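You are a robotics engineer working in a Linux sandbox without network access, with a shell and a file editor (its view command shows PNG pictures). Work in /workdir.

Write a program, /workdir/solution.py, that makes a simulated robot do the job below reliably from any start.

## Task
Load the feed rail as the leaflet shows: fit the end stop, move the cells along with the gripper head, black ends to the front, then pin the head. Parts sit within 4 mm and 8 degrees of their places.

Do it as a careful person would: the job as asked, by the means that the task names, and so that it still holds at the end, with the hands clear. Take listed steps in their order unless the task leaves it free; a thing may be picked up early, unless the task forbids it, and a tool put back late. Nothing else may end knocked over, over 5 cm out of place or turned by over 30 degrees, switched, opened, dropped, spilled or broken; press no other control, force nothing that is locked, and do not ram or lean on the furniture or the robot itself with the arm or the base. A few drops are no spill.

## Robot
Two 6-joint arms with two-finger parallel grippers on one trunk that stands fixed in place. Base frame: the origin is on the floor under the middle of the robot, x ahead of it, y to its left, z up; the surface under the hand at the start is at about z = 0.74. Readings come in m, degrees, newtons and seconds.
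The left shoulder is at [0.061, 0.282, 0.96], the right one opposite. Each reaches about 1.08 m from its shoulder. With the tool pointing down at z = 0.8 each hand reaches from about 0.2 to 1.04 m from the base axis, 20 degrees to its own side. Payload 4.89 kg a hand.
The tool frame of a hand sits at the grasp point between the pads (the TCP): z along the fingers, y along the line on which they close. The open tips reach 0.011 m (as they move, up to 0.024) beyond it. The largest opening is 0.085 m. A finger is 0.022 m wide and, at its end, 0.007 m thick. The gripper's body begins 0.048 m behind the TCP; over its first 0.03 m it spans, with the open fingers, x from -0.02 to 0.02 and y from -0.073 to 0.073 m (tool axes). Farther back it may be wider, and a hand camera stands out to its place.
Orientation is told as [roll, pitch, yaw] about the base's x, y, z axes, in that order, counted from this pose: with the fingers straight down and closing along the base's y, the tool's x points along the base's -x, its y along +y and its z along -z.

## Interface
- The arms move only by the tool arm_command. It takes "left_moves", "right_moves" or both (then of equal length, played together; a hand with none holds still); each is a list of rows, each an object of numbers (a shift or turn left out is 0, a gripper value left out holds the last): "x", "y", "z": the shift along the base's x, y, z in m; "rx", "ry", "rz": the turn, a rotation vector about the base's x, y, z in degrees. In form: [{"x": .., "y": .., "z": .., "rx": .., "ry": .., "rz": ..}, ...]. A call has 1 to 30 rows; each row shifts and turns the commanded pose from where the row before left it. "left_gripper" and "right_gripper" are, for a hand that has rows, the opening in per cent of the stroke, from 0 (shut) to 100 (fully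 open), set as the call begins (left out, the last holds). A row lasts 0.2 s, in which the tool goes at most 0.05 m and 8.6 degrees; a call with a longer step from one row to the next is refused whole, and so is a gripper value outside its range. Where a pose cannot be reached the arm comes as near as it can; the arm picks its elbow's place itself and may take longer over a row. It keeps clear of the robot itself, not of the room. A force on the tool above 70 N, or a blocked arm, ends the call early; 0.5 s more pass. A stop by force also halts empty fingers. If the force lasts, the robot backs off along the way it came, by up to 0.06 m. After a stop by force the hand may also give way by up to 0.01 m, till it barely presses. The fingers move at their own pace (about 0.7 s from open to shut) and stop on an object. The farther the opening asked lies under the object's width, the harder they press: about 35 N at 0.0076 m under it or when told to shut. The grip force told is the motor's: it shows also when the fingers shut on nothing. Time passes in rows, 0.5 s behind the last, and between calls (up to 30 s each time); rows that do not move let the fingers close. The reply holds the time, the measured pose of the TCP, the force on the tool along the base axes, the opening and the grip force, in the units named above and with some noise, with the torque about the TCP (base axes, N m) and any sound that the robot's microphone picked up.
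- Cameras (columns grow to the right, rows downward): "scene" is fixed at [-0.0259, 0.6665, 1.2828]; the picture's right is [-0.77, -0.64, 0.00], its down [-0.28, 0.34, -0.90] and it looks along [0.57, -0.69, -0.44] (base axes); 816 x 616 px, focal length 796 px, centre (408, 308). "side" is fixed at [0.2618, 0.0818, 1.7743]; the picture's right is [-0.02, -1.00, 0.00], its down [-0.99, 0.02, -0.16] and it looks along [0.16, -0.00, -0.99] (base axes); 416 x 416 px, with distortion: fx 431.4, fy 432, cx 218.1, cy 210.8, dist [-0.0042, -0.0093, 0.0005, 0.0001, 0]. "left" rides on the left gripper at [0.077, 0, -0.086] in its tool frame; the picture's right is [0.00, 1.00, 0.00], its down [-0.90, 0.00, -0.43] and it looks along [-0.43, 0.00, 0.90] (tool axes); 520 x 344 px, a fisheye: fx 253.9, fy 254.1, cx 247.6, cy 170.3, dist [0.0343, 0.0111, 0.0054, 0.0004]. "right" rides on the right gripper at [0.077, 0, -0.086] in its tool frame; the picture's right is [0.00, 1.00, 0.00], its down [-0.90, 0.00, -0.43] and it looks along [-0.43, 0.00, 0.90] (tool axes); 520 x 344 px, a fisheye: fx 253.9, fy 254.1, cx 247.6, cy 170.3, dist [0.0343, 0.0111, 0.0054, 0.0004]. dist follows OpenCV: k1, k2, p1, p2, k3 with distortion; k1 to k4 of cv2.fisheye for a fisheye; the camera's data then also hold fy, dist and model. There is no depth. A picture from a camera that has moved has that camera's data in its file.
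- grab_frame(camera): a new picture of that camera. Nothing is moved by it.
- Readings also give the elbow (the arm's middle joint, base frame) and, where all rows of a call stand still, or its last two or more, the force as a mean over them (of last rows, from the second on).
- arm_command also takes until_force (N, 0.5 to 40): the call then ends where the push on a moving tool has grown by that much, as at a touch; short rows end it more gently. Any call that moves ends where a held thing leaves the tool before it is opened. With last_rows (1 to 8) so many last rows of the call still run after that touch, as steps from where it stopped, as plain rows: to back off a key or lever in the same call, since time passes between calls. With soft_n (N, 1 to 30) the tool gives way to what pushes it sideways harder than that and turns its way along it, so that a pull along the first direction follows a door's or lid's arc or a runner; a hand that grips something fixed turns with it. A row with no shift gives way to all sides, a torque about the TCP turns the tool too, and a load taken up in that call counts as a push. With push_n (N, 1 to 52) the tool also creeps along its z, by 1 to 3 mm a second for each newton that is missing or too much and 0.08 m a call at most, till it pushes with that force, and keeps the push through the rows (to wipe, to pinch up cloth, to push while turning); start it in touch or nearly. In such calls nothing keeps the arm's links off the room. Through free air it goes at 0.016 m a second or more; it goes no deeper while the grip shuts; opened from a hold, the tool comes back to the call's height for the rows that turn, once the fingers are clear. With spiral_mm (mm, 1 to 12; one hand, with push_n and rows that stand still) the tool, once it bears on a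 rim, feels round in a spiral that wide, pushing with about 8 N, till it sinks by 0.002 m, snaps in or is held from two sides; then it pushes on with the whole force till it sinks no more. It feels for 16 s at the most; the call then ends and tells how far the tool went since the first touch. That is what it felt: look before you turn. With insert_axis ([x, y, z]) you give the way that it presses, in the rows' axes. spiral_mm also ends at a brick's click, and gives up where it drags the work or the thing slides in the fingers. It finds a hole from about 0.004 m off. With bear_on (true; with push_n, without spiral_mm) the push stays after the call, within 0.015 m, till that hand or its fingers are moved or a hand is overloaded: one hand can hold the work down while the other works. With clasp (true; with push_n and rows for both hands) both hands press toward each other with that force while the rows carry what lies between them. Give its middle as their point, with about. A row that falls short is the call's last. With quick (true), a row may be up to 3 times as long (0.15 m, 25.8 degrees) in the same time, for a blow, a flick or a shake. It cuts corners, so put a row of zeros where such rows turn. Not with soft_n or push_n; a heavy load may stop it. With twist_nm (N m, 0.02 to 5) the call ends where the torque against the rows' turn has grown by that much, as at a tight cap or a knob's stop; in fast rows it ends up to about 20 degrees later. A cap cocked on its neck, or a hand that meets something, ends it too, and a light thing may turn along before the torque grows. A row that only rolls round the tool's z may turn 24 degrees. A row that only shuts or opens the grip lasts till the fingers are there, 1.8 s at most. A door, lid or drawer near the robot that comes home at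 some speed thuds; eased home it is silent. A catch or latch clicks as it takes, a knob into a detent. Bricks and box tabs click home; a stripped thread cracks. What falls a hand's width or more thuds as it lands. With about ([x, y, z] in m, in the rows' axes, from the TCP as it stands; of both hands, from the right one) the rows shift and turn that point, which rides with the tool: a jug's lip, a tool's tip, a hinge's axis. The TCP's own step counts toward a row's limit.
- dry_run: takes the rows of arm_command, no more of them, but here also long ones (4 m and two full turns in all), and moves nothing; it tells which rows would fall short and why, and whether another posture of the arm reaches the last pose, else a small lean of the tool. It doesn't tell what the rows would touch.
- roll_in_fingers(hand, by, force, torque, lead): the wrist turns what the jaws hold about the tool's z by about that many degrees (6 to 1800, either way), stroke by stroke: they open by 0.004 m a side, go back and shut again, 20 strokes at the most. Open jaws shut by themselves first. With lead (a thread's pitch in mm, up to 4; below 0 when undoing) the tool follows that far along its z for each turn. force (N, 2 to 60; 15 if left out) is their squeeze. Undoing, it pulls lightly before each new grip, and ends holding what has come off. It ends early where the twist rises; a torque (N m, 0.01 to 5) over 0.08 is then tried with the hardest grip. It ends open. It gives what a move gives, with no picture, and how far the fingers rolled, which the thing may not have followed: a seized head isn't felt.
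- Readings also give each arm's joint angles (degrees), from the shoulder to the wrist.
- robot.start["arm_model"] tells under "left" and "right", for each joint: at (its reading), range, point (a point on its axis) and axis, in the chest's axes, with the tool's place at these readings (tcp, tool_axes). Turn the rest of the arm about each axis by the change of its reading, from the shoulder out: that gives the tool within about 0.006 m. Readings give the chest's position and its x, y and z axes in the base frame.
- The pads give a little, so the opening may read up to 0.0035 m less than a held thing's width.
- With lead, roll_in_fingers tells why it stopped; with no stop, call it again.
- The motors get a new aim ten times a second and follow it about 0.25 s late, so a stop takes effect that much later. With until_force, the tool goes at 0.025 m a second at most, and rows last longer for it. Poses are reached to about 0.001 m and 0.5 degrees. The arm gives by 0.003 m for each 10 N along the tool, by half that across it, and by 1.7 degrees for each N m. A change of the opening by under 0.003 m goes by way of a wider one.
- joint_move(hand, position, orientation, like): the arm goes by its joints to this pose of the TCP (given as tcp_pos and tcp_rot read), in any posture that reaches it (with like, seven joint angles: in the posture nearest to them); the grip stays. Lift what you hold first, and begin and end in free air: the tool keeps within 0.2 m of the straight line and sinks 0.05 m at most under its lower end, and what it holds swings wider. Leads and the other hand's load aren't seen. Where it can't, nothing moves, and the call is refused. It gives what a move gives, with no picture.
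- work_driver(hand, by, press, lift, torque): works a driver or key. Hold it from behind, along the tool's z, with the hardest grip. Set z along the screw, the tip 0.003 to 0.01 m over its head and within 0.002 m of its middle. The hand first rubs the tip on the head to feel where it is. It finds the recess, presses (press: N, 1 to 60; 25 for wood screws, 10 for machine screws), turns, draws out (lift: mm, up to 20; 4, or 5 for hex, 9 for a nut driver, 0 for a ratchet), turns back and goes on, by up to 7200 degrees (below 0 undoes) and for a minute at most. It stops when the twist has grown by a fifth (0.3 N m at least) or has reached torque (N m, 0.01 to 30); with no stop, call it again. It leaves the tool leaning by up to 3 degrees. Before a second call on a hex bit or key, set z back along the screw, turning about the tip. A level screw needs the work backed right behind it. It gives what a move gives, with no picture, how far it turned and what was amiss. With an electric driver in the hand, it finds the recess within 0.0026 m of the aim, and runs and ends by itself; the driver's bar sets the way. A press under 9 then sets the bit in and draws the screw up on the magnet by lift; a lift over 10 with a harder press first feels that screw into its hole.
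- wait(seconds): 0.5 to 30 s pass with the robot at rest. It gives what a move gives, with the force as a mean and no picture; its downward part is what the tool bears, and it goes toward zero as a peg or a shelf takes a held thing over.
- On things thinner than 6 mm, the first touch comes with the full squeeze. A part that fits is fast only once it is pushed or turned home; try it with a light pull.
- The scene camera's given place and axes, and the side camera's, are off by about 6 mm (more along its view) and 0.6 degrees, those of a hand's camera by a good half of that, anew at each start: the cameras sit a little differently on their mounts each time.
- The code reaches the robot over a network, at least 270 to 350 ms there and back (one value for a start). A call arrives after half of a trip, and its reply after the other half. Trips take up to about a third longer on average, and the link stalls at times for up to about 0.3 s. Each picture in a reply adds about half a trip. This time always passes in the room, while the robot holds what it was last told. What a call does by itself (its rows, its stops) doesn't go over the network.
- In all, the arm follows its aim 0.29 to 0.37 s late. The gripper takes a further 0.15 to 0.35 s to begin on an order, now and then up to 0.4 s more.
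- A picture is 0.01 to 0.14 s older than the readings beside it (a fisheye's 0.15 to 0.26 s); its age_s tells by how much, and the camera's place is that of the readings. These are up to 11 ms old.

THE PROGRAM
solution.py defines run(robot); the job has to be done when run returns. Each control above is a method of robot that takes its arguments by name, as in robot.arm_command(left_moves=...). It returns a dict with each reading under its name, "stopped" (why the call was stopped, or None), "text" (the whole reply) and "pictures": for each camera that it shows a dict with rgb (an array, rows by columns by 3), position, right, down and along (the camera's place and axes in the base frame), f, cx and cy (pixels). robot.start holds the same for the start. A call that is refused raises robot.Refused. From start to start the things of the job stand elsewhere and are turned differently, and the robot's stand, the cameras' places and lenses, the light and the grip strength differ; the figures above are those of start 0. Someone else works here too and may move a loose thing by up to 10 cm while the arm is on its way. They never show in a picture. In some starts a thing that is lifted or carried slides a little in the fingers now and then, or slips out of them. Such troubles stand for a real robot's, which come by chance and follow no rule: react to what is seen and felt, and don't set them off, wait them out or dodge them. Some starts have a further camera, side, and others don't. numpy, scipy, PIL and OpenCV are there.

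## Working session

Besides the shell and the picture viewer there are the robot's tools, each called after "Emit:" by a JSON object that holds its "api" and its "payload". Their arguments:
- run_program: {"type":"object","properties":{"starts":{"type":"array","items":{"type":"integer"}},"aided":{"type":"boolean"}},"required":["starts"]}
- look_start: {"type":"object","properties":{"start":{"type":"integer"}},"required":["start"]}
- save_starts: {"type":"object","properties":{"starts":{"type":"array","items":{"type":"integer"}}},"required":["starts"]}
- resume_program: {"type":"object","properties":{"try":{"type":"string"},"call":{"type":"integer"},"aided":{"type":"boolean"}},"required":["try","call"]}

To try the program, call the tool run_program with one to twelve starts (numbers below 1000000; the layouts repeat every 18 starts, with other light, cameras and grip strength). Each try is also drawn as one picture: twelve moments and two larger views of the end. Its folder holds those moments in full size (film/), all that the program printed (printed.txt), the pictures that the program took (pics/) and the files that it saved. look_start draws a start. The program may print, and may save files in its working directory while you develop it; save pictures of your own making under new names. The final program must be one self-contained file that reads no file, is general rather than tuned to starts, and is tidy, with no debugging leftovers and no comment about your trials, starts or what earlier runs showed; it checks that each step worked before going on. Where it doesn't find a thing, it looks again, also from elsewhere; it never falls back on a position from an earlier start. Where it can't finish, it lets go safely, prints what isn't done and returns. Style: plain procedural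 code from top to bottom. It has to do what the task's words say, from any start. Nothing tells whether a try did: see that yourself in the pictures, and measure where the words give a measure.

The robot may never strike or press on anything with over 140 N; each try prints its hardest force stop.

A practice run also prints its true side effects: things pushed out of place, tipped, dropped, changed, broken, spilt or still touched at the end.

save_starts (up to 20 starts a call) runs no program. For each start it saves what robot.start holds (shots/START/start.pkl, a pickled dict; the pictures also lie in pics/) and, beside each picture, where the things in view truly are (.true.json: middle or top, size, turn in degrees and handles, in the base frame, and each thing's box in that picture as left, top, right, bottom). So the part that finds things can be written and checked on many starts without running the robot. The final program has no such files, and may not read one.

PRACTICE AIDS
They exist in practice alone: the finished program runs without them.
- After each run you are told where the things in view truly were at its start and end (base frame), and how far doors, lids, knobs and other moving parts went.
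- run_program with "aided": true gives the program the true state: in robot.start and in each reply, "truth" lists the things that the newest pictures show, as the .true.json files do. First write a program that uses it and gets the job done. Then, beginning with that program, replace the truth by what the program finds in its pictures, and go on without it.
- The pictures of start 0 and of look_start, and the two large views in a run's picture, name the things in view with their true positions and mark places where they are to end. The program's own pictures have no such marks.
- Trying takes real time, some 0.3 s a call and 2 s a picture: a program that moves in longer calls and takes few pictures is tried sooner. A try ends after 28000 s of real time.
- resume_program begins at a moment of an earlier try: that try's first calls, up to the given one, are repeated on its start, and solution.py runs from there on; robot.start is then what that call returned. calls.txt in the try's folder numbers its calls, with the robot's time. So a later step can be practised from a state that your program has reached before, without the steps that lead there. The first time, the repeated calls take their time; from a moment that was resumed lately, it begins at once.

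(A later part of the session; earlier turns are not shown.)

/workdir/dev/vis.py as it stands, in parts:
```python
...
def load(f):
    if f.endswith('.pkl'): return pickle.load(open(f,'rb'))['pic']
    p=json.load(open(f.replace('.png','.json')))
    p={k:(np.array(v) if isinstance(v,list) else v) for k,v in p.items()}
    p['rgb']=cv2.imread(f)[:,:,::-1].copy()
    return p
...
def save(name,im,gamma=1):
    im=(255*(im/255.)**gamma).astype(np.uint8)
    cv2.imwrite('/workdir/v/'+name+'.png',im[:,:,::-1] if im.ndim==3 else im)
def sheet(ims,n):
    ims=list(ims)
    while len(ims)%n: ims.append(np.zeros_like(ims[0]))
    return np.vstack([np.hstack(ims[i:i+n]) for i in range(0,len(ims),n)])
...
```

```bash
cd /workdir; sed "s/'//g" runs/004_start0/printed.txt | cut -c1-330
```

```text
gripped t 27.1 gap 0.0161 F 34.8 ([0.5, 0.3, -27.3], -74.0, 0)
up t 29.4 gap 0.0142 F 1.3 ([-1.3, 0.3, -125.5], -74.0, 0)
stopped stopped in row 1 (right hand): the held thing left the tool; the commanded pose is now the measured 
over t 31.1 gap 0.0 F 28.2 ([-1.6, 0.2, -124.8], -74.0, 0)
[0.5322, -0.152, 0.839] [-0.4, 0.0, 0.6]
down t 37.7 gap 0.0 F 28.2 ([-157.3, 30.0, -72.8], -74.0, 0)
[]
up t 72.1 gap 0.0212 F 34.1 ([0.5, -0.3, -15.3], -80.0, 90)
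over t 75.1 gap 0.0212 F 35.0 ([-0.3, 0.0, -15.5], -90.0, 90)
stopped touch
[0.5334, 0.0497, 0.8219]
[(t, [0.533, 0.05, 0.807], -90.0)]
up t 93.1 gap 0.0214 F 34.9 ([-0.2, 0.3, -16.2], -80.0, 90)
over t 103.3 gap 0.0214 F 34.4 ([-0.4, -0.3, -16.1], 90.0, 90)
stopped touch
[0.5329, 0.0844, 0.823]
[(t, [0.533, 0.002, 0.807], 90.0), (t, [0.533, 0.085, 0.807], 90.0)]
up t 129.0 gap 0.0212 F 34.2 ([-0.3, 0.4, -17.2], -80.0, 90)
over t 132.3 gap 0.0212 F 35.1 ([-0.1, 0.1, -16.8], -90.0, 90)
stopped touch
[0.5338, 0.1162, 0.8235]
[(t, [0.533, 0.002, 0.807], 90.0), (t, [0.533, 0.023, 0.807], 89.0), (t, [0.533, 0.116, 0.807], -90.0)]
[0.5316, 0.0349, 0.8704] [2.8, 7.6, 0.5]
[(t, [0.533, -0.043, 0.807], 90.0), (t, [0.533, -0.021, 0.807], -90.0), (t, [0.533, 0.0, 0.807], 90.0)]
[(t, [0.533, -0.043, 0.807], 90.0), (t, [0.533, -0.021, 0.807], -90.0), (t, [0.533, 0.0, 0.807], 90.0)]
up t 174.5 gap 0.0213 F 34.7 ([-1.5, -0.5, -16.3], -80.0, 90)
over t 177.8 gap 0.0213 F 34.8 ([-1.5, -0.3, -16.5], -90.0, 90)
stopped touch
[0.5315, 0.0496, 0.8287]
[(t, [0.533, -0.043, 0.807], 90.0), (t, [0.533, -0.021, 0.807], -90.0), (t, [0.533, 0.0, 0.807], 90.0), (r, [0.53, 0.05, 0.81], -90.0)]
stopped touch
[0.5334, 0.0445, 0.8733] [0.5, 2.4, 3.8]
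[(t, [0.531, -0.067, 0.807], 86.0), (t, [0.532, -0.04, 0.807], 89.0), (t, [0.533, -0.018, 0.807], -91.0), (r, [0.53, 0.01, 0.809], 103.0)]
[(t, [0.531, -0.067, 0.807], 86.0), (t, [0.532, -0.04, 0.807], 89.0), (t, [0.533, -0.018, 0.807], -91.0), (r, [0.53, 0.01, 0.809], 103.0)]
up t 220.3 gap 0.0212 F 34.4 ([0.4, 0.2, -17.3], -80.0, 89)
over t 223.4 gap 0.0212 F 34.4 ([0.1, 0.2, -17.7], -90.0, 90)
stopped touch
[0.5323, 0.0504, 0.8245]
[(t, [0.531, -0.067, 0.807], 86.0), (t, [0.532, -0.04, 0.807], 89.0), (t, [0.533, -0.018, 0.807], -91.0), (r, [0.53, 0.01, 0.809], 103.0), (t, [0.533, 0.05, 0.807], -90.0)]
up t 241.6 gap 0.0213 F 34.8 ([-1.6, -0.6, -16.4], -80.0, 90)
over t 252.0 gap 0.0213 F 34.7 ([-2.1, -0.5, -16.1], 90.0, 90)
stopped touch
[0.5323, 0.0831, 0.8335]
[(t, [0.531, -0.067, 0.807], 86.0), (t, [0.532, -0.04, 0.807], 89.0), (t, [0.533, -0.018, 0.807], -91.0), (r, [0.53, 0.01, 0.809], 103.0), (t, [0.533, 0.05, 0.807], -90.0), (t, [0.533, 0.085, 0.807], 90.0)]
up t 276.2 gap 0.0214 F 34.8 ([-2.9, -0.3, -14.8], -80.0, 90)
over t 279.6 gap 0.0214 F 34.4 ([-3.0, 0.2, -14.5], -90.0, 91)
stopped touch
[0.533, 0.1149, 0.8272]
[(t, [0.531, -0.067, 0.807], 86.0), (t, [0.532, -0.04, 0.807], 89.0), (t, [0.533, -0.018, 0.807], -91.0), (r, [0.53, 0.01, 0.809], 103.0), (t, [0.533, 0.047, 0.807], -90.0), (t, [0.533, 0.071, 0.807], 90.0), (t, [0.53, 0.115, 0.81], -90.0)]
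stopped touch
[0.5329, 0.0965, 0.8725] [0.9, -0.9, 0.8]
[(t, [0.531, -0.067, 0.807], 86.0), (t, [0.532, -0.04, 0.807], 89.0), (t, [0.533, -0.018, 0.807], -91.0), (r, [0.53, 0.008, 0.809], 108.0), (t, [0.539, 0.028, 0.813], 89.0), (t, [0.532, 0.051, 0.807], -102.0), (t, [0.543, 0.063, 0.822], 87.0)]
[(t, [0.531, -0.067, 0.807], 86.0), (t, [0.532, -0.04, 0.807], 89.0), (t, [0.533, -0.018, 0.807], -91.0), (r, [0.53, 0.008, 0.809], 108.0), (t, [0.539, 0.028, 0.813], 89.0), (t, [0.532, 0.051, 0.807], -102.0), (t, [0.543, 0.064, 0.822], 87.0)]
gripped t 323.1 gap 0.0174 F 34.8 ([-1.2, 0.3, -32.9], -57.0, 0)
up t 327.4 gap 0.0174 F 34.2 ([-0.8, 0.4, -32.8], -57.0, 1)
over t 333.5 gap 0.0174 F 34.4 ([-1.2, -0.2, -33.8], -57.0, 1)
stopped touch
[0.6105, 0.0335, 0.8721] [0.5, 3.0, 1.2]
down t 337.7 gap 0.0174 F 34.9 ([-1.6, 0.2, -33.1], -57.0, 0)
[(t, [0.531, -0.067, 0.807], 86.0), (t, [0.532, -0.04, 0.807], 89.0), (t, [0.533, -0.018, 0.807], -91.0), (r, [0.53, 0.008, 0.809], 108.0), (t, [0.539, 0.028, 0.813], 89.0), (t, [0.532, 0.051, 0.807], -102.0), (t, [0.543, 0.064, 0.822], 87.0)]
{name: lock pin, centre: [0.61, 0.035, 0.819], size: [0.018, 0.018, 0.053], yaw: -56.0, tilt: 0, foot_top_z: [0.793, 0.846]}
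```

```bash
cd /workdir/dev; python3 -c "
from vis import *
R='../runs/004_start0/'
f=lambda n:load(R+n+'.pkl')['rgb'][::-1,::-1]
save('a',sheet([f(n) for n in 'stop_hi stop_lo stop_grip stop_up c0_lo c0_up c0_over c2_over c4_over c4_done pushed5 pin_lo pin_up pin_over pin_down'.split()],3),0.8)
"; sed -n 20,32p ../runs/004_start0/calls.txt
```

```text
20 29.4 s arm_command
21 29.8 s grab_frame
22 31.1 s arm_command
23 31.5 s grab_frame
24 34.5 s arm_command
25 37.7 s arm_command
26 38.1 s grab_frame
27 40.4 s arm_command
28 41.8 s arm_command
29 42.1 s grab_frame
30 45.0 s arm_command
31 48.2 s arm_command
32 48.6 s grab_frame
```

View /workdir/v/a.png

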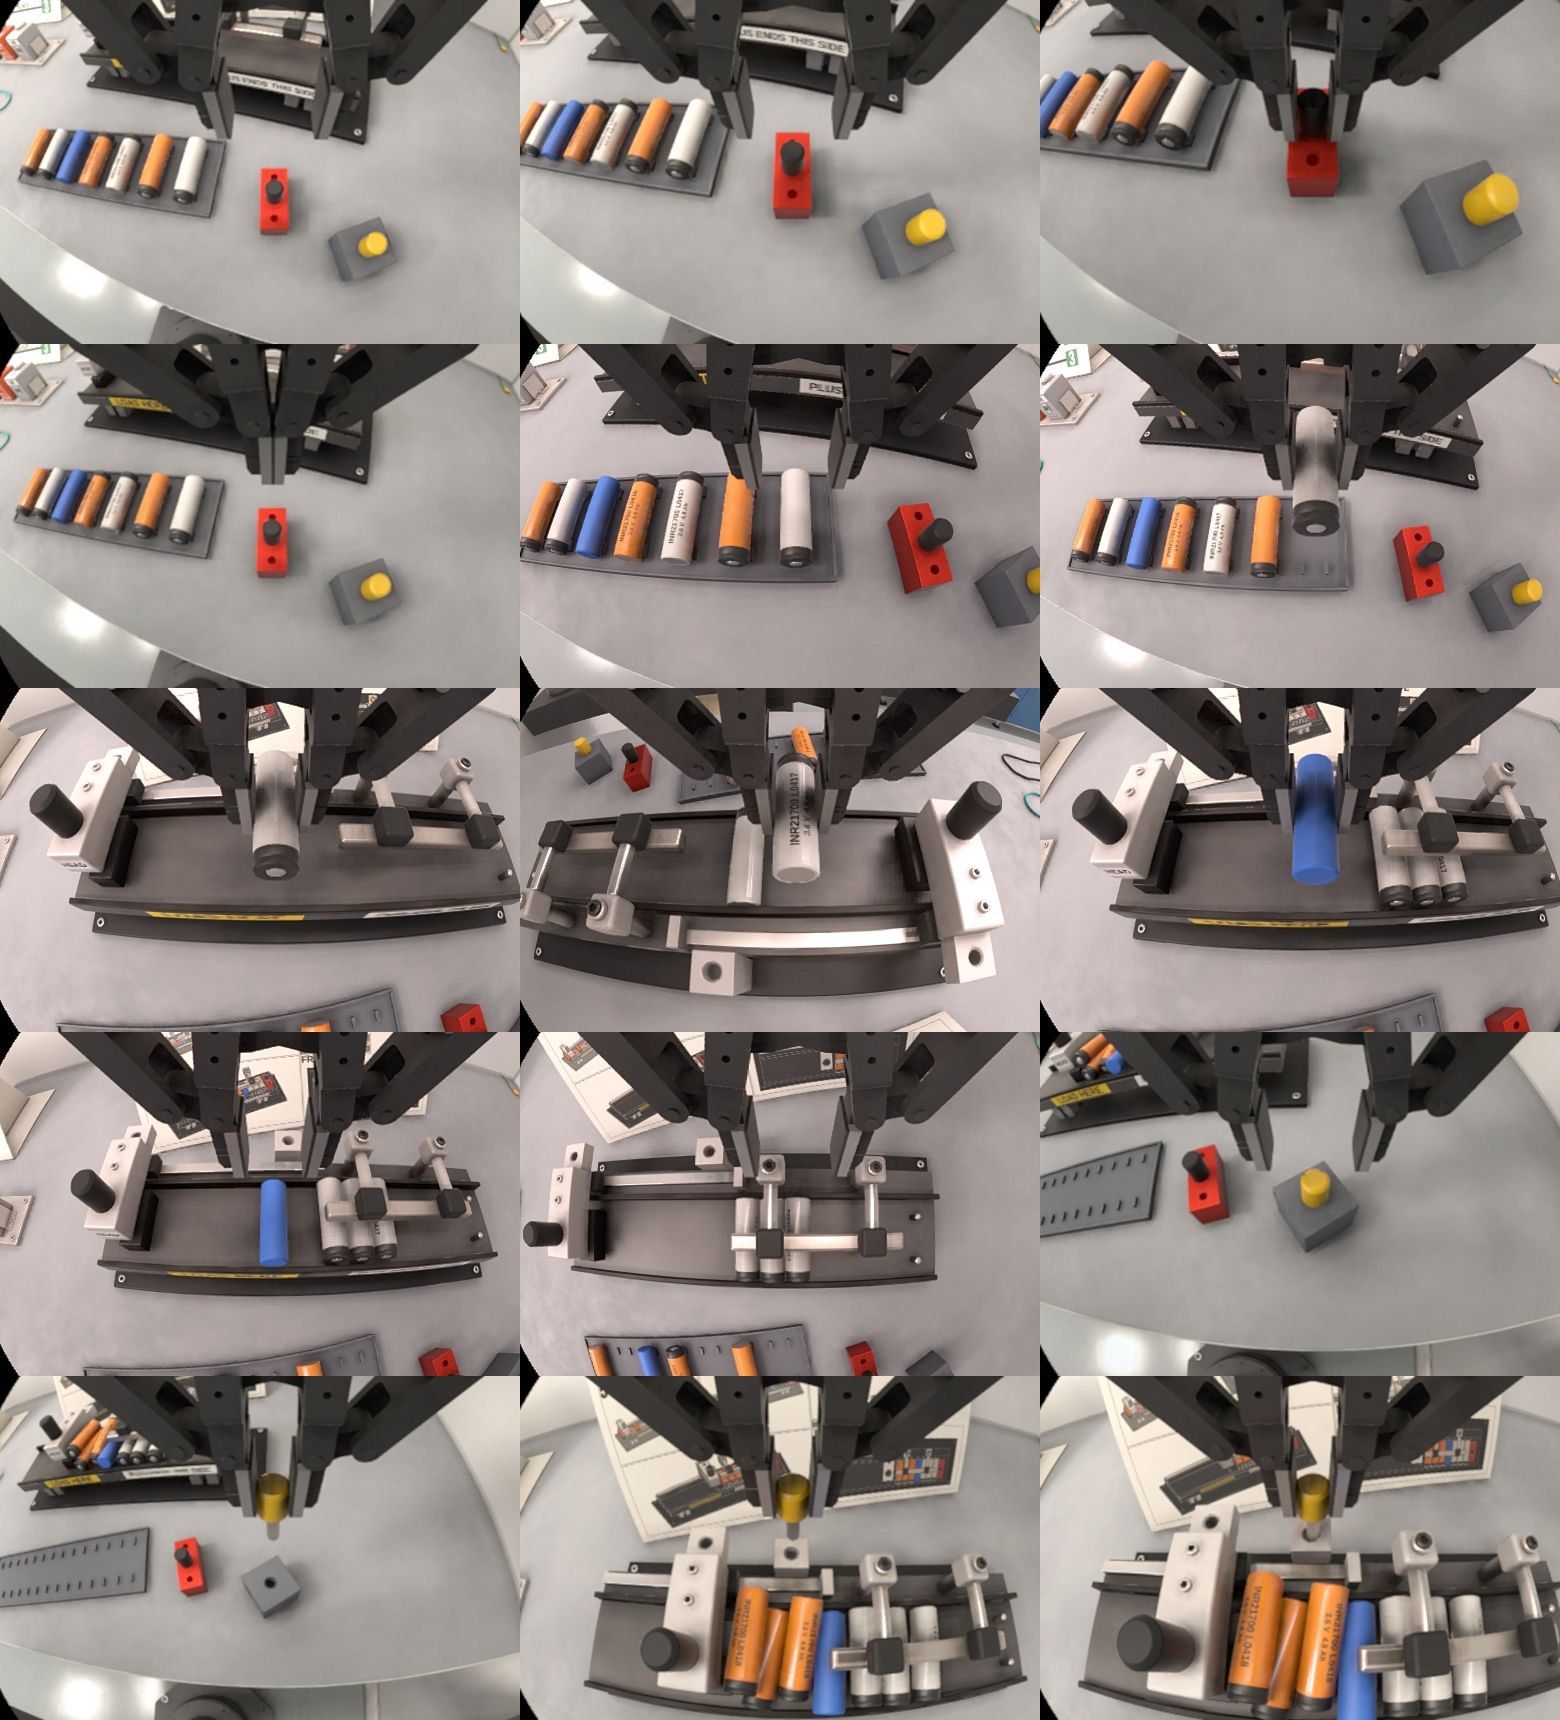

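```bash
cd /workdir; cat > dev/e4.py <<'E'
import pickle
import numpy as np
from scipy.spatial.transform import Rotation as Rot
R0=np.diag([-1.,1.,-1.])
S={}; AIM={}
def note(r):
    S['r']=r
    if 'sound' in r['text'].lower() or 'heard' in r['text'].lower(): print([l for l in r['text'].split('\n') if 'sound' in l.lower() or 'heard' in l.lower()],r['time'])
    return r
def pose(h):
    r=S['r']
    return np.array(r[h+'_tcp_pos']),Rot.from_euler('xyz',r[h+'_tcp_rot'],degrees=True)
def go(robot,h,p,rpy=(0,0,0),step=0.04,grip=None,rest=0,via=None,**kw):
    p0,q0=AIM[h]; p=np.array(p,float)
    q=rpy if isinstance(rpy,Rot) else Rot.from_euler('xyz',rpy,degrees=True)
    d=p-p0; w=(q*q0.inv()).as_rotvec(degrees=True)
    if via is not None: w=np.array([0,0,via])
    n=int(max(1,np.ceil(np.linalg.norm(d)/step),np.ceil(np.linalg.norm(w)/8)))
    rows=[dict(zip(['x','y','z','rx','ry','rz'],map(float,np.r_[d,w]/n)))]*n+[{}]*rest
    AIM[h]=(p,q)
    while rows:
        a={h+'_moves':rows[:30]}; rows=rows[30:]
        if grip is not None: a[h+'_gripper']=grip
        r=note(robot.arm_command(**a,**kw))
        if r['stopped']:
            if 'as was asked' not in r['stopped']: print('STOP',r['time'],r['stopped'])
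            r=note(robot.wait(seconds=0.5)); AIM[h]=pose(h); r['stopped']=True
            return r
    e=pose(h)[0]-p
    if np.linalg.norm(e)>0.003 and rest: print('short',e,[l for l in r['text'].split('\n') if ':' not in l or 'short' in l])
    return r
def fine(robot,h,p,rpy,**kw):
    r=go(robot,h,p,rpy,rest=2,**kw)
    e=np.array(p)-pose(h)[0]
    if 0.0004<np.linalg.norm(e)<0.004:
        a=AIM[h]; r=go(robot,h,a[0]+e,a[1],rest=1); AIM[h]=a
        S.setdefault('err',[]).append((np.round(e*1000,1).tolist(),np.round((np.array(p)-pose(h)[0])*1000,1).tolist()))
    return r
def snap(robot,cam,name):
    r=robot.grab_frame(camera=cam)
    pic=r['pictures'][cam]
    S['n']=S.get('n',0)+1
    pickle.dump(dict(pic=pic,truth=r.get('truth'),r={k:v for k,v in S['r'].items() if k!='pictures'}),open(f'{S["n"]:03d}_{name}.pkl','wb'))
    S['t']=r.get('truth')
    return pic
def tr(name,near=None):
    c=[t for t in S['t'] if name in t['name'] or (name=='cell' and 'divider' in t['name'])]
    c=[t for t in c if 'tray' not in t['name']]
    if near is not None: c.sort(key=lambda t:np.linalg.norm(np.array(t['centre'])-near))
    return c[0] if c else None
def view(robot,h,target,dist,rpy,name,grip=100):
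    q=Rot.from_euler('xyz',rpy,degrees=True)
    off=q.apply(R0@np.array([0.077,0,-0.086])); al=q.apply(R0@np.array([-0.30,0,0.954]))
    go(robot,h,np.array(target)-dist*al-off,q,rest=1,grip=grip)
    snap(robot,h,name)
def grip(robot,h,g):
    return note(robot.arm_command(**{h+'_moves':[{}]*2,h+'_gripper':g}))
def rel(h,name):
    p,q=pose(h); t=tr(name,p)
    if t is None: return None,None
    return q.inv().apply(np.array(t['centre'])-p),t
def show(h,name,tag):
    o,t=rel(h,name)
    return f"{tag} {S['r'][h+'_finger_gap']*1000:.1f} "+('none' if t is None else f"{np.round(o*1000,1).tolist()} {(t['yaw']-S['r'][h+'_tcp_rot'][2]+180)%180-90:.0f} {t['tilt']}; ")
def held(h): return S['r'][h+'_finger_gap']>0.012 and S['r'][h+'_grasp_force']>10
def cells():
    print('  rail',[(t['name'][0],*[round(1000*v) for v in t['centre']],round(t['yaw'])) for t in sorted(S['t'],key=lambda t:t['centre'][1]) if t['name'][:3] in('tri','rou','end') and t['centre'][2]>0.79])
def carry(robot,h,name,tag,c,dz,opening,goal,zc,turn=0,lean=0):
    for attempt in range(3):
        go(robot,h,[c[0],c[1],0.93],rest=1,grip=100); snap(robot,h,tag+'_hi')
        t=tr(name,c)
        if t is None: print('lost',tag); return False
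        if np.linalg.norm(np.array(t['centre'])-c)>0.002: print('MOVED',tag,c,t)
        c=np.array(t['centre']); y=(t['yaw']+180)%180-90 if name!='lock pin' else 0
        go(robot,h,c+[0,0,dz+0.055],(0,lean,y),grip=opening,rest=1); snap(robot,h,tag+'_lo')
        t=tr(name,c)
        if t is None or np.linalg.norm(np.array(t['centre'])-c)>0.002: print('MOVED2',tag,c,t); continue
        if abs(t['tilt']-(90 if name=='cell' else 0))>10: print('TIPPED',t); return False
        fine(robot,h,c+[0,0,dz+0.02],(0,lean,y),step=0.02)
        go(robot,h,c+[0,0,dz],(0,lean,y),step=0.005,until_force=6); grip(robot,h,0)
        log=f'{tag} gap {S["r"][h+"_finger_gap"]*1000:.1f} F {S["r"][h+"_grasp_force"]} '
        go(robot,h,[c[0],c[1],zc],(0,lean,y),step=0.02,rest=1)
        snap(robot,h,tag+'_up'); log+=show(h,name,'up')
        if held(h):
            go(robot,h,[goal[0],goal[1],zc],(0,lean,turn),step=0.025,rest=1,via=turn-y)
            snap(robot,h,tag+'_over'); log+=show(h,name,'over')
        o,t=rel(h,name)
        if not held(h) or o is None or np.linalg.norm(o)>0.045:
            print(log,'DROPPED',t)
            go(robot,h,pose(h)[0]+[0,0,0.04],AIM[h][1]); y0=S['r'][h+'_tcp_rot'][2]; y0=y0-360 if y0>100 else y0
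            go(robot,h,AIM[h][0],via=-y0)
            view(robot,h,(c+goal)/2,0.33,(0,10,0),tag+'_lost'); t=tr(name,c); print('  now',t)
            if t is None: return False
            c=np.array(t['centre']); continue
        q=Rot.from_euler('xyz',(0,lean,turn),degrees=True)
        if name=='end stop': q=Rot.from_euler('z',-((t['yaw']+180)%180-90),degrees=True)*pose(h)[1]
        p=np.array(goal)-q.apply(o)
        fine(robot,h,p+[0,0,{'cell':0.014,'end stop':0.018,'lock pin':0.036}[name]],q,step=0.02)
        r=go(robot,h,p-[0,0,0.004],q,step=0.002,until_force=3 if name=='cell' else 8)
        snap(robot,h,tag+'_down'); log+=show(h,name,'down')+f"dz {(pose(h)[0][2]-p[2])*1000:.1f}"
        print(log)
        grip(robot,h,opening-8)
        go(robot,h,AIM[h][0]+[0,0,0.075],q,step=0.025)
        go(robot,h,AIM[h][0],via=-turn if name=='cell' else None,grip=100,rest=1); snap(robot,h,tag+'_done')
        return True
    return False
def run(robot):
    note(robot.start); S['t']=robot.start['truth']
    for h in('left','right'): AIM[h]=pose(h)
    H=np.array(tr('head')['centre']); O=np.array([H[0]-0.0223,H[1]-0.182,0])
    row=sorted([t for t in S['t'] if t['name'][:3] in('tri','rou')],key=lambda t:t['centre'][1])
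    stop=np.array(tr('end stop')['centre']); pin=np.array(tr('lock pin')['centre'])
    go(robot,'left',[0.45,0.45,1.1])
    h='right'
    go(robot,h,[0.53,0,1.12],(0,10,0),rest=1); snap(robot,h,'survey')
    view(robot,h,O+[0.02,-0.12,0.8],0.3,(0,10,0),'cal_r0')
    view(robot,h,O+[0.02,-0.08,0.8],0.24,(0,0,50),'cal_r1')
    view(robot,h,O+[0.02,-0.03,0.8],0.24,(-20,0,0),'cal_r2')
    view(robot,h,O+[0.02,-0.12,0.8],0.24,(20,0,-50),'cal_r3')
    view(robot,h,O+[-0.11,-0.2,0.76],0.36,(0,10,0),'over_r')
    if not carry(robot,h,'end stop','stop',stop,0.028,45,O+[0,-0.152,0.822],0.88): return
    cells()
    go(robot,h,[0.45,-0.45,1.1],grip=100)
    h='left'
    view(robot,h,O+[0.02,0.1,0.8],0.3,(0,10,0),'cal_l0')
    view(robot,h,O+[0.02,0.08,0.8],0.25,(0,0,-50),'cal_l1')
    view(robot,h,O+[0.02,0.03,0.8],0.25,(20,0,0),'cal_l2')
    view(robot,h,O+[0.02,0.12,0.8],0.25,(-20,0,50),'cal_l3')
    view(robot,h,O+[-0.11,0.08,0.76],0.36,(0,10,0),'over_l')
    for i in [0,2,5,4,1,3,6]:
        if not carry(robot,h,'cell',f'c{i}',np.array(row[i]['centre']),0.016,42,O+[0,0.085,0.8065],0.855,-180 if i in(2,3) else 0): return
        t=tr('cell',O+[0,0.085,0.8065]); print('  set',t['centre'],t['yaw'])
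        K=O+[0,0.184,0.873]
        go(robot,h,K+[0,0,0.04],grip=45); go(robot,h,K,step=0.02); grip(robot,h,0)
        r=go(robot,h,K+[0,-0.152,0],step=0.005,until_force=15); print('  push',r['left_tcp_pos'],r['left_wrist_force'])
        if i!=6: go(robot,h,K,step=0.015)
        grip(robot,h,45); go(robot,h,AIM[h][0]+[0,0,0.05])
        if i in(5,1,6): view(robot,h,O+[0,-0.04,0.8],0.22,(0,10,0),f'pushed{i}'); cells()
    go(robot,h,[0.45,0.45,1.1])
    h='right'
    view(robot,h,O+[-0.11,-0.2,0.76],0.36,(0,10,0),'over_r2')
    carry(robot,h,'lock pin','pin',pin,0.0345,45,O+[0.0773,0.0347,0.8275],0.905,0,-15 if O[0]>0.7 else 0)
    print(tr('lock pin')); print(S.get('err')[:6])
    go(robot,h,[0.45,-0.45,1.1],grip=100)
E
cp dev/e4.py solution.py
```

```text
(no output)
```

Emit:
{"api": "run_program", "payload": {"starts": [1,2,7,16], "aided": true}}

```text
start 1: the program ran to its end; ended at 508 s after 277 calls; force stops 0; side effects: none; picture: runs/005_start1/film.png
truly, at the start (base frame, m): trial cell middle [0.425, 0.141, 0.756], turned -97.0 degrees; trial cell middle [0.41, 0.015, 0.756], turned -97.0 degrees; trial cell middle [0.401, -0.068, 0.756], turned -97.0 degrees; round lot divider middle [0.42, 0.099, 0.756], turned -97.0 degrees; trial cell middle [0.43, 0.182, 0.756], turned -97.0 degrees; trial cell middle [0.415, 0.057, 0.756], turned -97.0 degrees; trial cell middle [0.406, -0.026, 0.756], turned -97.0 degrees; end stop middle [0.443, -0.149, 0.766], turned -93.0 degrees; lock pin middle [0.441, -0.207, 0.773], turned -109.0 degrees; pin block middle [0.441, -0.207, 0.759], turned -109.0 degrees; sliding gripper head middle [0.605, 0.182, 0.828], slid to 0.0 (shut 0.0, open 0.149); grooved cell tray middle [0.415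, 0.057, 0.744], turned -97.0 degrees; leaflet middle [0.861, 0.025, 0.873], turned -94.0 degrees
truly, at the end (base frame, m): trial cell middle [0.582, -0.085, 0.807], turned 90.0 degrees; trial cell middle [0.581, -0.106, 0.807], turned 90.0 degrees; trial cell middle [0.582, -0.128, 0.807], turned -91.0 degrees; round lot divider middle [0.582, -0.064, 0.807], turned 90.0 degrees; trial cell middle [0.583, 0.0, 0.807], turned -90.0 degrees; trial cell middle [0.582, -0.021, 0.807], turned -90.0 degrees; trial cell middle [0.583, -0.042, 0.807], turned 90.0 degrees; end stop middle [0.582, -0.153, 0.822], turned -90.0 degrees; lock pin middle [0.662, 0.28, 0.749], turned -180.0 degrees; pin block middle [0.441, -0.207, 0.759], turned -109.0 degrees
truly, parts that move: sliding gripper head slides from 0 (shut) to 149 (open) mm: 0 at the start, 0 to 149.2 on the way, 144.6 at the end
0.0
  push [0.5833, 0.0348, 0.873] [-0.5, 10.8, -0.5]
c2 gap 20.9 F 33.0 up 20.9 [1.5, -0.4, -16.0] 0 90; over 20.9 [1.8, 0.2, -15.6] -0 89; down 20.9 [0.9, -0.1, -15.7] -0 90; dz 12.6
  set [0.585, 0.085, 0.813] 90.0
  push [0.5816, 0.0531, 0.8722] [-3.4, 2.7, -0.7]
short [-0.0014  0.0006  0.0027] []
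short [ 0.0012 -0.0004 -0.0034] []
short [ 0.00159791 -0.00117203 -0.00300755] []
c5 gap 21.5 F 32.5 up 21.5 [-2.8, -0.3, -15.9] -0 90; over 21.5 [-2.9, -0.5, -15.6] -0 90; down 21.5 [-3.5, 0.0, -15.3] 0 90; dz 0.2
  set [0.583, 0.087, 0.807] -90.0
  push [0.5821, 0.0734, 0.8726] [-0.1, 4.6, 0.1]
  rail [('e', 582, -153, 822, -90), ('t', 582, -9, 807, 90), ('t', 581, 17, 807, 90), ('t', 583, 53, 807, 90)]
c4 gap 21.2 F 32.5 up 21.2 [1.1, -0.3, -15.5] -0 90; over 21.2 [1.1, -0.1, -12.8] -0 89; down 21.2 [0.5, -0.3, -13.4] 0 89; dz 1.1
  set [0.582, 0.085, 0.807] -90.0
  push [0.5822, 0.0346, 0.8724] [-3.7, 5.7, 0.6]
c1 gap 21.1 F 32.7 up 21.1 [1.5, -0.4, -15.0] 0 90; over 21.1 [1.1, 0.3, -15.1] 0 90; down 21.1 [1.5, 0.2, -14.5] 0 90; dz -0.1
  set [0.583, 0.085, 0.807] -90.0
  push [0.5825, 0.0348, 0.8729] [-0.7, 6.8, 1.1]
  rail [('e', 582, -153, 822, -90), ('t', 582, -88, 807, 90), ('t', 581, -66, 807, 90), ('t', 582, -45, 807, -90), ('r', 582, -22, 807, 90), ('t', 583, 0, 807, -90)]
c3 gap 21.3 F 32.2 up 21.3 [1.4, -0.1, -14.8] -0 90; over 21.3 [1.3, -0.1, -15.4] 0 90; down 21.3 [2.2, 0.1, -14.2] -0 92; dz 0.3
  set [0.581, 0.086, 0.807] 90.0
  push [0.5816, 0.0348, 0.8745] [-6.7, 8.6, 3.8]
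c6 gap 21.2 F 32.1 up 21.2 [-0.2, 0.3, -16.5] -0 90; over 21.2 [-1.2, -0.0, -16.5] -0 90; down 21.2 [-0.2, 0.1, -16.2] -0 90; dz 12.2
  set [0.583, 0.083, 0.807] -90.0
  push [0.5818, 0.0343, 0.8745] [-2.3, 9.4, 5.8]
  rail [('e', 582, -153, 822, -90), ('t', 582, -128, 807, -91), ('t', 581, -106, 807, 90), ('t', 582, -85, 807, 90), ('r', 582, -64, 807, 90), ('t', 583, -42, 807, 90), ('t', 582, -21, 807, -90), ('t', 583, 0, 807, -90)]
short [-0.0011  0.0002  0.0031] []
pin gap 18.2 F 33.0 up 18.2 [0.6, -0.2, -35.4] -19 0; over 18.2 [1.0, 0.5, -34.8] -19 0; down 18.2 [1.5, -0.1, -34.3] -19 0; dz 31.0
{'name': 'lock pin', 'centre': [0.662, 0.28, 0.749], 'size': [0.018, 0.018, 0.053], 'yaw': -180.0, 'tilt': 90, 'foot_top_z': [0.737, 0.761]}
[([1.0, -0.5, -0.1], [-0.4, -0.2, -0.1]), ([-2.5, -0.5, 1.6], [0.6, 0.5, 0.1]), ([1.5, -2.3, -1.8], [-0.4, 0.3, -0.1]), ([-2.0, 2.5, 0.1], [-0.1, -1.4, 0.1]), ([-0.6, -0.1, -1.4], [0.7, -0.1, 0.4]), ([0.5, -0.6, 1.5], [-0.5, -0.2, 0.0])]

start 2: the program ran to its end; ended at 505 s after 275 calls; force stops 0; side effects: none; picture: runs/005_start2/film.png
truly, at the start (base frame, m): trial cell middle [0.346, 0.212, 0.756], turned -90.0 degrees; trial cell middle [0.347, 0.086, 0.756], turned -90.0 degrees; trial cell middle [0.347, 0.002, 0.756], turned -90.0 degrees; round lot divider middle [0.346, 0.17, 0.756], turned -90.0 degrees; trial cell middle [0.346, 0.254, 0.756], turned -90.0 degrees; trial cell middle [0.346, 0.128, 0.756], turned -90.0 degrees; trial cell middle [0.347, 0.044, 0.756], turned -90.0 degrees; end stop middle [0.303, -0.08, 0.766], turned -74.0 degrees; lock pin middle [0.402, -0.237, 0.766], turned -24.0 degrees; sliding gripper head middle [0.505, 0.182, 0.828], slid to 0.0 (shut 0.0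, open 0.149); leaflet middle [0.726, 0.06, 0.873], turned -91.0 degrees; grooved cell tray middle [0.346, 0.128, 0.744], turned -90.0 degrees; pin block middle [0.349, -0.208, 0.759], turned -90.0 degrees
truly, at the end (base frame, m): trial cell middle [0.482, -0.069, 0.807], turned -90.0 degrees; trial cell middle [0.483, -0.091, 0.807], turned -90.0 degrees; trial cell middle [0.482, -0.124, 0.807], turned -91.0 degrees; round lot divider middle [0.483, -0.048, 0.807], turned -90.0 degrees; trial cell middle [0.484, 0.019, 0.813], turned -95.0 degrees; trial cell middle [0.483, -0.005, 0.807], turned 90.0 degrees; trial cell middle [0.483, -0.026, 0.807], turned 90.0 degrees; end stop middle [0.397, -0.321, 0.766], turned 107.0 degrees; lock pin middle [0.597, 0.078, 0.749], turned -164.0 degrees; pin block middle [0.349, -0.208, 0.759], turned -90.0 degrees
truly, parts that move: sliding gripper head slides from 0 (shut) to 149 (open) mm: 0 at the start, 0 to 149.2 on the way, 130.5 at the end
90.0
  push [0.483, 0.0349, 0.8731] [2.0, 7.8, 0.9]
  rail [('t', 483, -98, 807, 91), ('t', 483, -27, 807, -90), ('t', 482, -5, 807, 90)]
c4 gap 21.3 F 19.4 up 21.3 [-0.1, -0.6, -16.1] 0 90; over 21.3 [-0.7, 0.5, -15.6] 0 90; down 21.3 [-1.1, 0.5, -15.9] 0 90; dz 0.8
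  set [0.483, 0.085, 0.807] -90.0
  push [0.4825, 0.0348, 0.8721] [-1.8, 7.4, -0.3]
c1 gap 21.2 F 19.8 up 21.2 [-0.3, 0.4, -16.3] -0 90; over 21.2 [0.1, -0.2, -16.0] -0 90; down 21.2 [0.1, -0.2, -16.0] -0 90; dz 0.5
  set [0.483, 0.085, 0.807] -90.0
  push [0.4826, 0.0346, 0.8732] [-1.7, 9.6, 0.8]
  rail [('t', 483, -98, 807, 91), ('t', 483, -72, 807, -90), ('t', 482, -50, 807, -90), ('r', 483, -23, 807, 90), ('t', 483, -1, 807, 90)]
c3 gap 21.0 F 19.6 up 21.0 [0.3, -0.4, -17.1] 0 90; over 21.0 [-0.1, -0.1, -16.4] 0 90; down 21.0 [-0.4, 0.4, -16.4] 0 90; dz 0.5
  set [0.483, 0.085, 0.807] 90.0
  push [0.4827, 0.0347, 0.8734] [1.6, 9.1, 0.4]
c6 gap 21.1 F 19.6 up 21.1 [-1.5, -0.0, -15.8] -0 90; over 21.1 [-1.4, 0.4, -15.9] -0 90; down 21.1 [-0.8, 0.1, -16.0] -0 90; dz 12.6
  set [0.484, 0.084, 0.813] -90.0
  push [0.4818, 0.0532, 0.8735] [-2.7, 2.3, 0.5]
  rail [('t', 482, -124, 807, -91), ('t', 483, -91, 807, -90), ('t', 482, -69, 807, -90), ('r', 483, -48, 807, -90), ('t', 483, -26, 807, 90), ('t', 483, -5, 807, 90), ('t', 484, 19, 813, -94)]
short [-0.0017  0.0024 -0.0017] []
short [-0.0021  0.0027 -0.0014] []
short [-0.0011  0.0025 -0.0024] []
short [-0.0019  0.002  -0.0022] []
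STOP 487.3 stopped in row 14 (right hand): the held thing left the tool; the commanded pose is now the measured one
pin gap 17.9 F 19.3 up 17.9 [0.3, -0.0, -35.1] 66 0; over 0.0 [51.1, 66.5, -155.5] -74 90;  DROPPED {'name': 'lock pin', 'centre': [0.597, 0.078, 0.749], 'size': [0.018, 0.018, 0.053], 'yaw': -164.0, 'tilt': 90, 'foot_top_z': [0.736, 0.762]}
  now {'name': 'lock pin', 'centre': [0.597, 0.078, 0.749], 'size': [0.018, 0.018, 0.053], 'yaw': -164.0, 'tilt': 90, 'foot_top_z': [0.736, 0.762]}
TIPPED {'name': 'lock pin', 'centre': [0.597, 0.078, 0.749], 'size': [0.018, 0.018, 0.053], 'yaw': -164.0, 'tilt': 90, 'foot_top_z': [0.736, 0.762]}
{'name': 'lock pin', 'centre': [0.597, 0.078, 0.749], 'size': [0.018, 0.018, 0.053], 'yaw': -164.0, 'tilt': 90, 'foot_top_z': [0.736, 0.762]}
[([-0.1, 0.2, -0.7], [-0.1, 0.2, 0.2]), ([0.9, 2.9, -1.8], [-0.8, 2.1, -1.6]), ([-0.6, -1.1, 0.9], [0.4, 0.2, 0.3]), ([-0.5, -0.2, -0.5], [-0.3, -0.1, 0.6]), ([0.5, -1.0, 0.6], [0.6, 0.2, -0.1]), ([0.7, -0.2, -0.5], [0.5, -0.2, 0.6])]

start 7: the program ran to its end; ended at 508 s after 276 calls; force stops 0; side effects: none; picture: runs/005_start7/film.png
truly, at the start (base frame, m): trial cell middle [0.452, 0.2, 0.756], turned -96.0 degrees; trial cell middle [0.438, 0.075, 0.756], turned -96.0 degrees; trial cell middle [0.429, -0.009, 0.756], turned -96.0 degrees; round lot divider middle [0.447, 0.158, 0.756], turned -96.0 degrees; trial cell middle [0.457, 0.242, 0.756], turned -96.0 degrees; trial cell middle [0.443, 0.117, 0.756], turned -96.0 degrees; trial cell middle [0.433, 0.033, 0.756], turned -96.0 degrees; end stop middle [0.434, -0.1, 0.766], turned -50.0 degrees; lock pin middle [0.494, -0.133, 0.766], turned 29.0 degrees; sliding gripper head middle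 [0.605, 0.182, 0.828], slid to 0.0 (shut 0.0, open 0.149); pin block middle [0.449, -0.208, 0.759], turned -90.0 degrees; leaflet middle [0.825, 0.1, 0.873], turned -84.0 degrees; grooved cell tray middle [0.443, 0.117, 0.744], turned -96.0 degrees
truly, at the end (base frame, m): trial cell middle [0.583, -0.105, 0.807], turned -90.0 degrees; trial cell middle [0.581, -0.02, 0.807], turned 90.0 degrees; trial cell middle [0.582, -0.127, 0.807], turned -90.0 degrees; round lot divider middle [0.583, -0.063, 0.807], turned 90.0 degrees; trial cell middle [0.583, 0.001, 0.807], turned -90.0 degrees; trial cell middle [0.583, -0.042, 0.807], turned 90.0 degrees; trial cell middle [0.583, -0.084, 0.807], turned -90.0 degrees; end stop middle [0.575, -0.14, 0.831], turned -90.0 degrees; lock pin middle [0.66, 0.143, 0.757], turned 0.0 degrees; pin block middle [0.449, -0.208, 0.759], turned -90.0 degrees
truly, parts that move: sliding gripper head slides from 0 (shut) to 149 (open) mm: 0 at the start, 0 to 149.2 on the way, 144.1 at the end
 -90.0
  push [0.5844, 0.0735, 0.8739] [4.2, 2.1, 2.3]
short [-0.00304442 -0.0005     -0.00278785] []
  rail [('e', 575, -141, 831, -92), ('t', 582, -26, 807, 91), ('t', 584, 18, 813, 84), ('t', 583, 42, 807, 90)]
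short [-0.0028 -0.0016 -0.0018] []
short [-0.0025 -0.0017 -0.0016] []
short [-0.0025 -0.0009 -0.002 ] []
short [0.00295969 0.00195099 0.00109728] []
c4 gap 21.3 F 41.6 up 21.3 [-0.7, 0.2, -17.3] -0 90; over 21.3 [-0.4, -0.0, -17.2] -0 90; down 21.3 [-0.5, 0.1, -17.0] -0 90; dz 0.3
  set [0.581, 0.084, 0.807] -90.0
  push [0.5831, 0.093, 0.8735] [2.4, 15.5, 1.7]
short [-0.0016 -0.0066 -0.0011] []
short [-0.0021 -0.0057 -0.0015] []
short [-0.0011 -0.005  -0.001 ] []
short [ 0.0002 -0.0053 -0.0002] []
short [-0.0019 -0.0055  0.0014] []
short [-0.00094167 -0.00678332  0.00658938] []
c1 gap 21.3 F 41.6 up 21.3 [1.8, -0.4, -12.8] -1 90; over 21.3 [2.2, -0.4, -13.4] -0 90; down 21.3 [2.2, -0.0, -13.0] 0 90; dz 21.1
  set [0.583, 0.091, 0.807] -87.0
  push [0.5846, 0.0543, 0.8725] [3.0, 8.1, 0.9]
short [-4.44215325e-05 -2.60000000e-03 -2.38785449e-03] []
  rail [('e', 575, -141, 831, -94), ('t', 582, -126, 807, -93), ('t', 583, -104, 807, -93), ('t', 583, -83, 807, -93), ('r', 582, -43, 807, 83), ('t', 586, 22, 813, 94)]
short [-0.0015 -0.0031 -0.0006] []
short [-6.0e-04 -3.1e-03 -1.0e-04] []
c3 gap 21.4 F 42.0 up 21.4 [-0.1, 0.3, -17.0] 0 90; over 21.4 [-0.2, -0.4, -16.0] -0 90; down 21.4 [-0.0, -0.4, -16.6] -0 90; dz 1.1
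  set [0.582, 0.085, 0.807] 90.0
  push [0.5818, 0.0719, 0.873] [-3.2, -1.1, 2.1]
c6 gap 21.1 F 41.8 up 21.1 [-0.4, 0.5, -14.6] 0 90; over 21.1 [-0.2, -0.3, -15.1] 0 90; down 21.1 [-0.7, -0.1, -14.7] 0 90; dz 0.1
  set [0.583, 0.085, 0.807] -90.0
  push [0.5817, 0.0348, 0.8738] [-3.2, 7.0, 3.3]
  rail [('e', 575, -141, 831, -90), ('t', 582, -127, 807, -90), ('t', 583, -106, 807, -90), ('t', 583, -85, 807, -90), ('r', 583, -64, 807, 90), ('t', 583, -42, 807, 90), ('t', 581, -21, 807, 90), ('t', 583, 0, 807, -90)]
pin gap 17.9 F 41.7 up 17.9 [-1.8, 0.2, -34.2] -61 1; over 17.9 [-2.6, -0.5, -34.9] -60 2; down 17.9 [-2.8, -0.1, -33.9] -60 2; dz 30.5
['heard: thud'] 501.0
{'name': 'lock pin', 'centre': [0.66, 0.143, 0.757], 'size': [0.018, 0.018, 0.053], 'yaw': 0.0, 'tilt': 90, 'foot_top_z': [0.745, 0.77]}
[([1.1, -0.9, -0.6], [-0.4, 0.2, 0.1]), ([-0.4, 0.9, 0.1], [-0.2, -0.1, -0.5]), ([-0.6, 0.6, -0.8], [0.1, -0.3, 0.1]), ([-0.5, -0.2, -0.6], [-0.1, -0.1, -0.3]), ([-3.0, 1.9, -0.9], [0.8, -0.4, 0.1]), ([1.8, -2.0, 1.1], [-0.3, 0.1, 0.7])]

start 16: the program ran to its end; ended at 512 s after 300 calls; force stops 0; side effects: none; picture: runs/005_start16/film.png
truly, at the start (base frame, m): trial cell middle [0.64, 0.159, 0.756], turned -105.0 degrees; trial cell middle [0.607, 0.037, 0.756], turned -105.0 degrees; trial cell middle [0.585, -0.044, 0.756], turned -105.0 degrees; round lot divider middle [0.629, 0.118, 0.756], turned -105.0 degrees; trial cell middle [0.651, 0.199, 0.756], turned -105.0 degrees; trial cell middle [0.618, 0.078, 0.756], turned -105.0 degrees; trial cell middle [0.596, -0.003, 0.756], turned -105.0 degrees; end stop middle [0.628, -0.168, 0.766], turned -80.0 degrees; lock pin middle [0.749, -0.285, 0.773], turned -60.0 degrees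; sliding gripper head middle [0.805, 0.182, 0.828], slid to 0.0 (shut 0.0, open 0.149); pin block middle [0.749, -0.285, 0.759], turned -60.0 degrees; grooved cell tray middle [0.618, 0.078, 0.744], turned -105.0 degrees
truly, at the end (base frame, m): trial cell middle [0.783, -0.058, 0.807], turned -90.0 degrees; trial cell middle [0.779, 0.009, 0.809], turned -93.0 degrees; trial cell middle [0.782, -0.081, 0.807], turned 90.0 degrees; round lot divider middle [0.783, 0.03, 0.807], turned -90.0 degrees; trial cell middle [0.785, 0.092, 0.813], turned -89.0 degrees; trial cell middle [0.786, 0.051, 0.813], turned -88.0 degrees; trial cell middle [0.783, 0.072, 0.807], turned 89.0 degrees; end stop middle [0.784, -0.242, 0.753], turned -40.0 degrees; lock pin middle [0.887, 0.167, 0.749], turned -176.0 degrees
truly, parts that move: sliding gripper head slides from 0 (shut) to 149 (open) mm: 0 at the start, 0 to 149.2 on the way, 56 at the end
 reach, approached as far as the arm can: row 6 (row 6: joint 3 at its end (1 is at the shoulder); short by 0.028 m and 2.0 degrees)']
  rail [('t', 782, -81, 807, 90), ('t', 783, -58, 807, -90), ('t', 779, 9, 809, -93), ('r', 783, 30, 807, -90), ('t', 783, 94, 807, 90)]
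short [-0.0085  0.0293 -0.0026] []
short [-0.007   0.0287  0.0017] []
short [-0.0056  0.0294  0.0006] []
c3 gap 0.1 F 24.6 up 0.1 [-1.2, 0.0, -98.7] -0 90;  DROPPED {'name': 'trial cell', 'centre': [0.618, 0.078, 0.756], 'size': [0.021, 0.021, 0.07], 'yaw': -105.0, 'tilt': 90, 'foot_top_z': [0.745, 0.767]}
  now {'name': 'trial cell', 'centre': [0.618, 0.078, 0.756], 'size': [0.021, 0.021, 0.07], 'yaw': -105.0, 'tilt': 90, 'foot_top_z': [0.745, 0.767]}
short [0.00179965 0.00032634 0.00549914] []
c3 gap 21.2 F 29.4 up 21.2 [-0.9, -0.2, -15.2] 0 90; over 21.2 [-0.7, -0.1, -14.3] 0 90; down 21.2 [-1.2, 0.3, -14.6] 0 90; dz 19.8
  set [0.784, 0.08, 0.813] 105.0
  push [0.7802, 0.1061, 0.8711] [-3.2, 4.0, -2.4]
short [ 0.0026 -0.0016  0.0021] []
short [ 0.00246894 -0.00120575  0.00309992] []
c6 gap 21.2 F 30.2 up 21.2 [-0.5, -0.4, -18.1] 0 90; over 21.2 [-0.4, -0.1, -18.4] 0 90; down 21.2 [-0.7, -0.6, -17.5] 0 90; dz 16.6
  set [0.783, 0.072, 0.807] 89.0
  push [0.7811, 0.1274, 0.8735] [0.3, 3.9, 0.1]
short [-0.00724442  0.0196      0.00041215] ['left hand out of reach, approached as far as the arm can: row 5 (row 5: joint 3 at its end (1 is at the shoulder); short by 0.021 m and 1.0 degrees)']
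  rail [('t', 782, -81, 807, 90), ('t', 783, -58, 807, -90), ('t', 779, 9, 809, -93), ('r', 783, 30, 807, -90), ('t', 786, 51, 813, -88), ('t', 783, 72, 807, 89), ('t', 785, 92, 813, -89)]
short [-0.00347495  0.0019     -0.001412  ] []
short [-0.0021  0.0036  0.0003] []
short [-2.6e-03  5.2e-03 -1.0e-04] []
short [-0.0018  0.0039  0.0009] []
short [-0.002   0.0028  0.0017] []
short [-0.0051  0.0022 -0.0006] []
short [-0.0035951   0.00156221 -0.00047988] []
short [-0.00369019  0.00152443 -0.00185976] []
pin gap 17.5 F 29.8 up 17.5 [-5.8, -0.9, -33.3] 33 1; over 19.0 [-8.7, -6.0, -40.5] 31 17; down 19.0 [-7.8, -5.5, -41.0] 31 17; dz 13.7
{'name': 'lock pin', 'centre': [0.887, 0.167, 0.749], 'size': [0.018, 0.018, 0.053], 'yaw': -176.0, 'tilt': 90, 'foot_top_z': [0.737, 0.761]}
[([0.4, 0.3, -0.2], [0.4, 0.3, -0.2]), ([-0.6, 1.5, 0.2], [0.5, -0.3, -0.9]), ([1.1, -2.8, -0.4], [-1.0, 1.2, 0.6]), ([0.2, 1.6, -1.0], [-0.3, 0.4, -0.1]), ([0.5, 1.2, 1.0], [-0.5, 0.7, -0.8]), ([0.6, -1.2, -0.8], [-1.6, 0.1, 0.2])]
```

```bash
cd /workdir; ls runs
```

```text
002_start0
003_start0
004_start0
005_start1
005_start16
005_start2
005_start7
```

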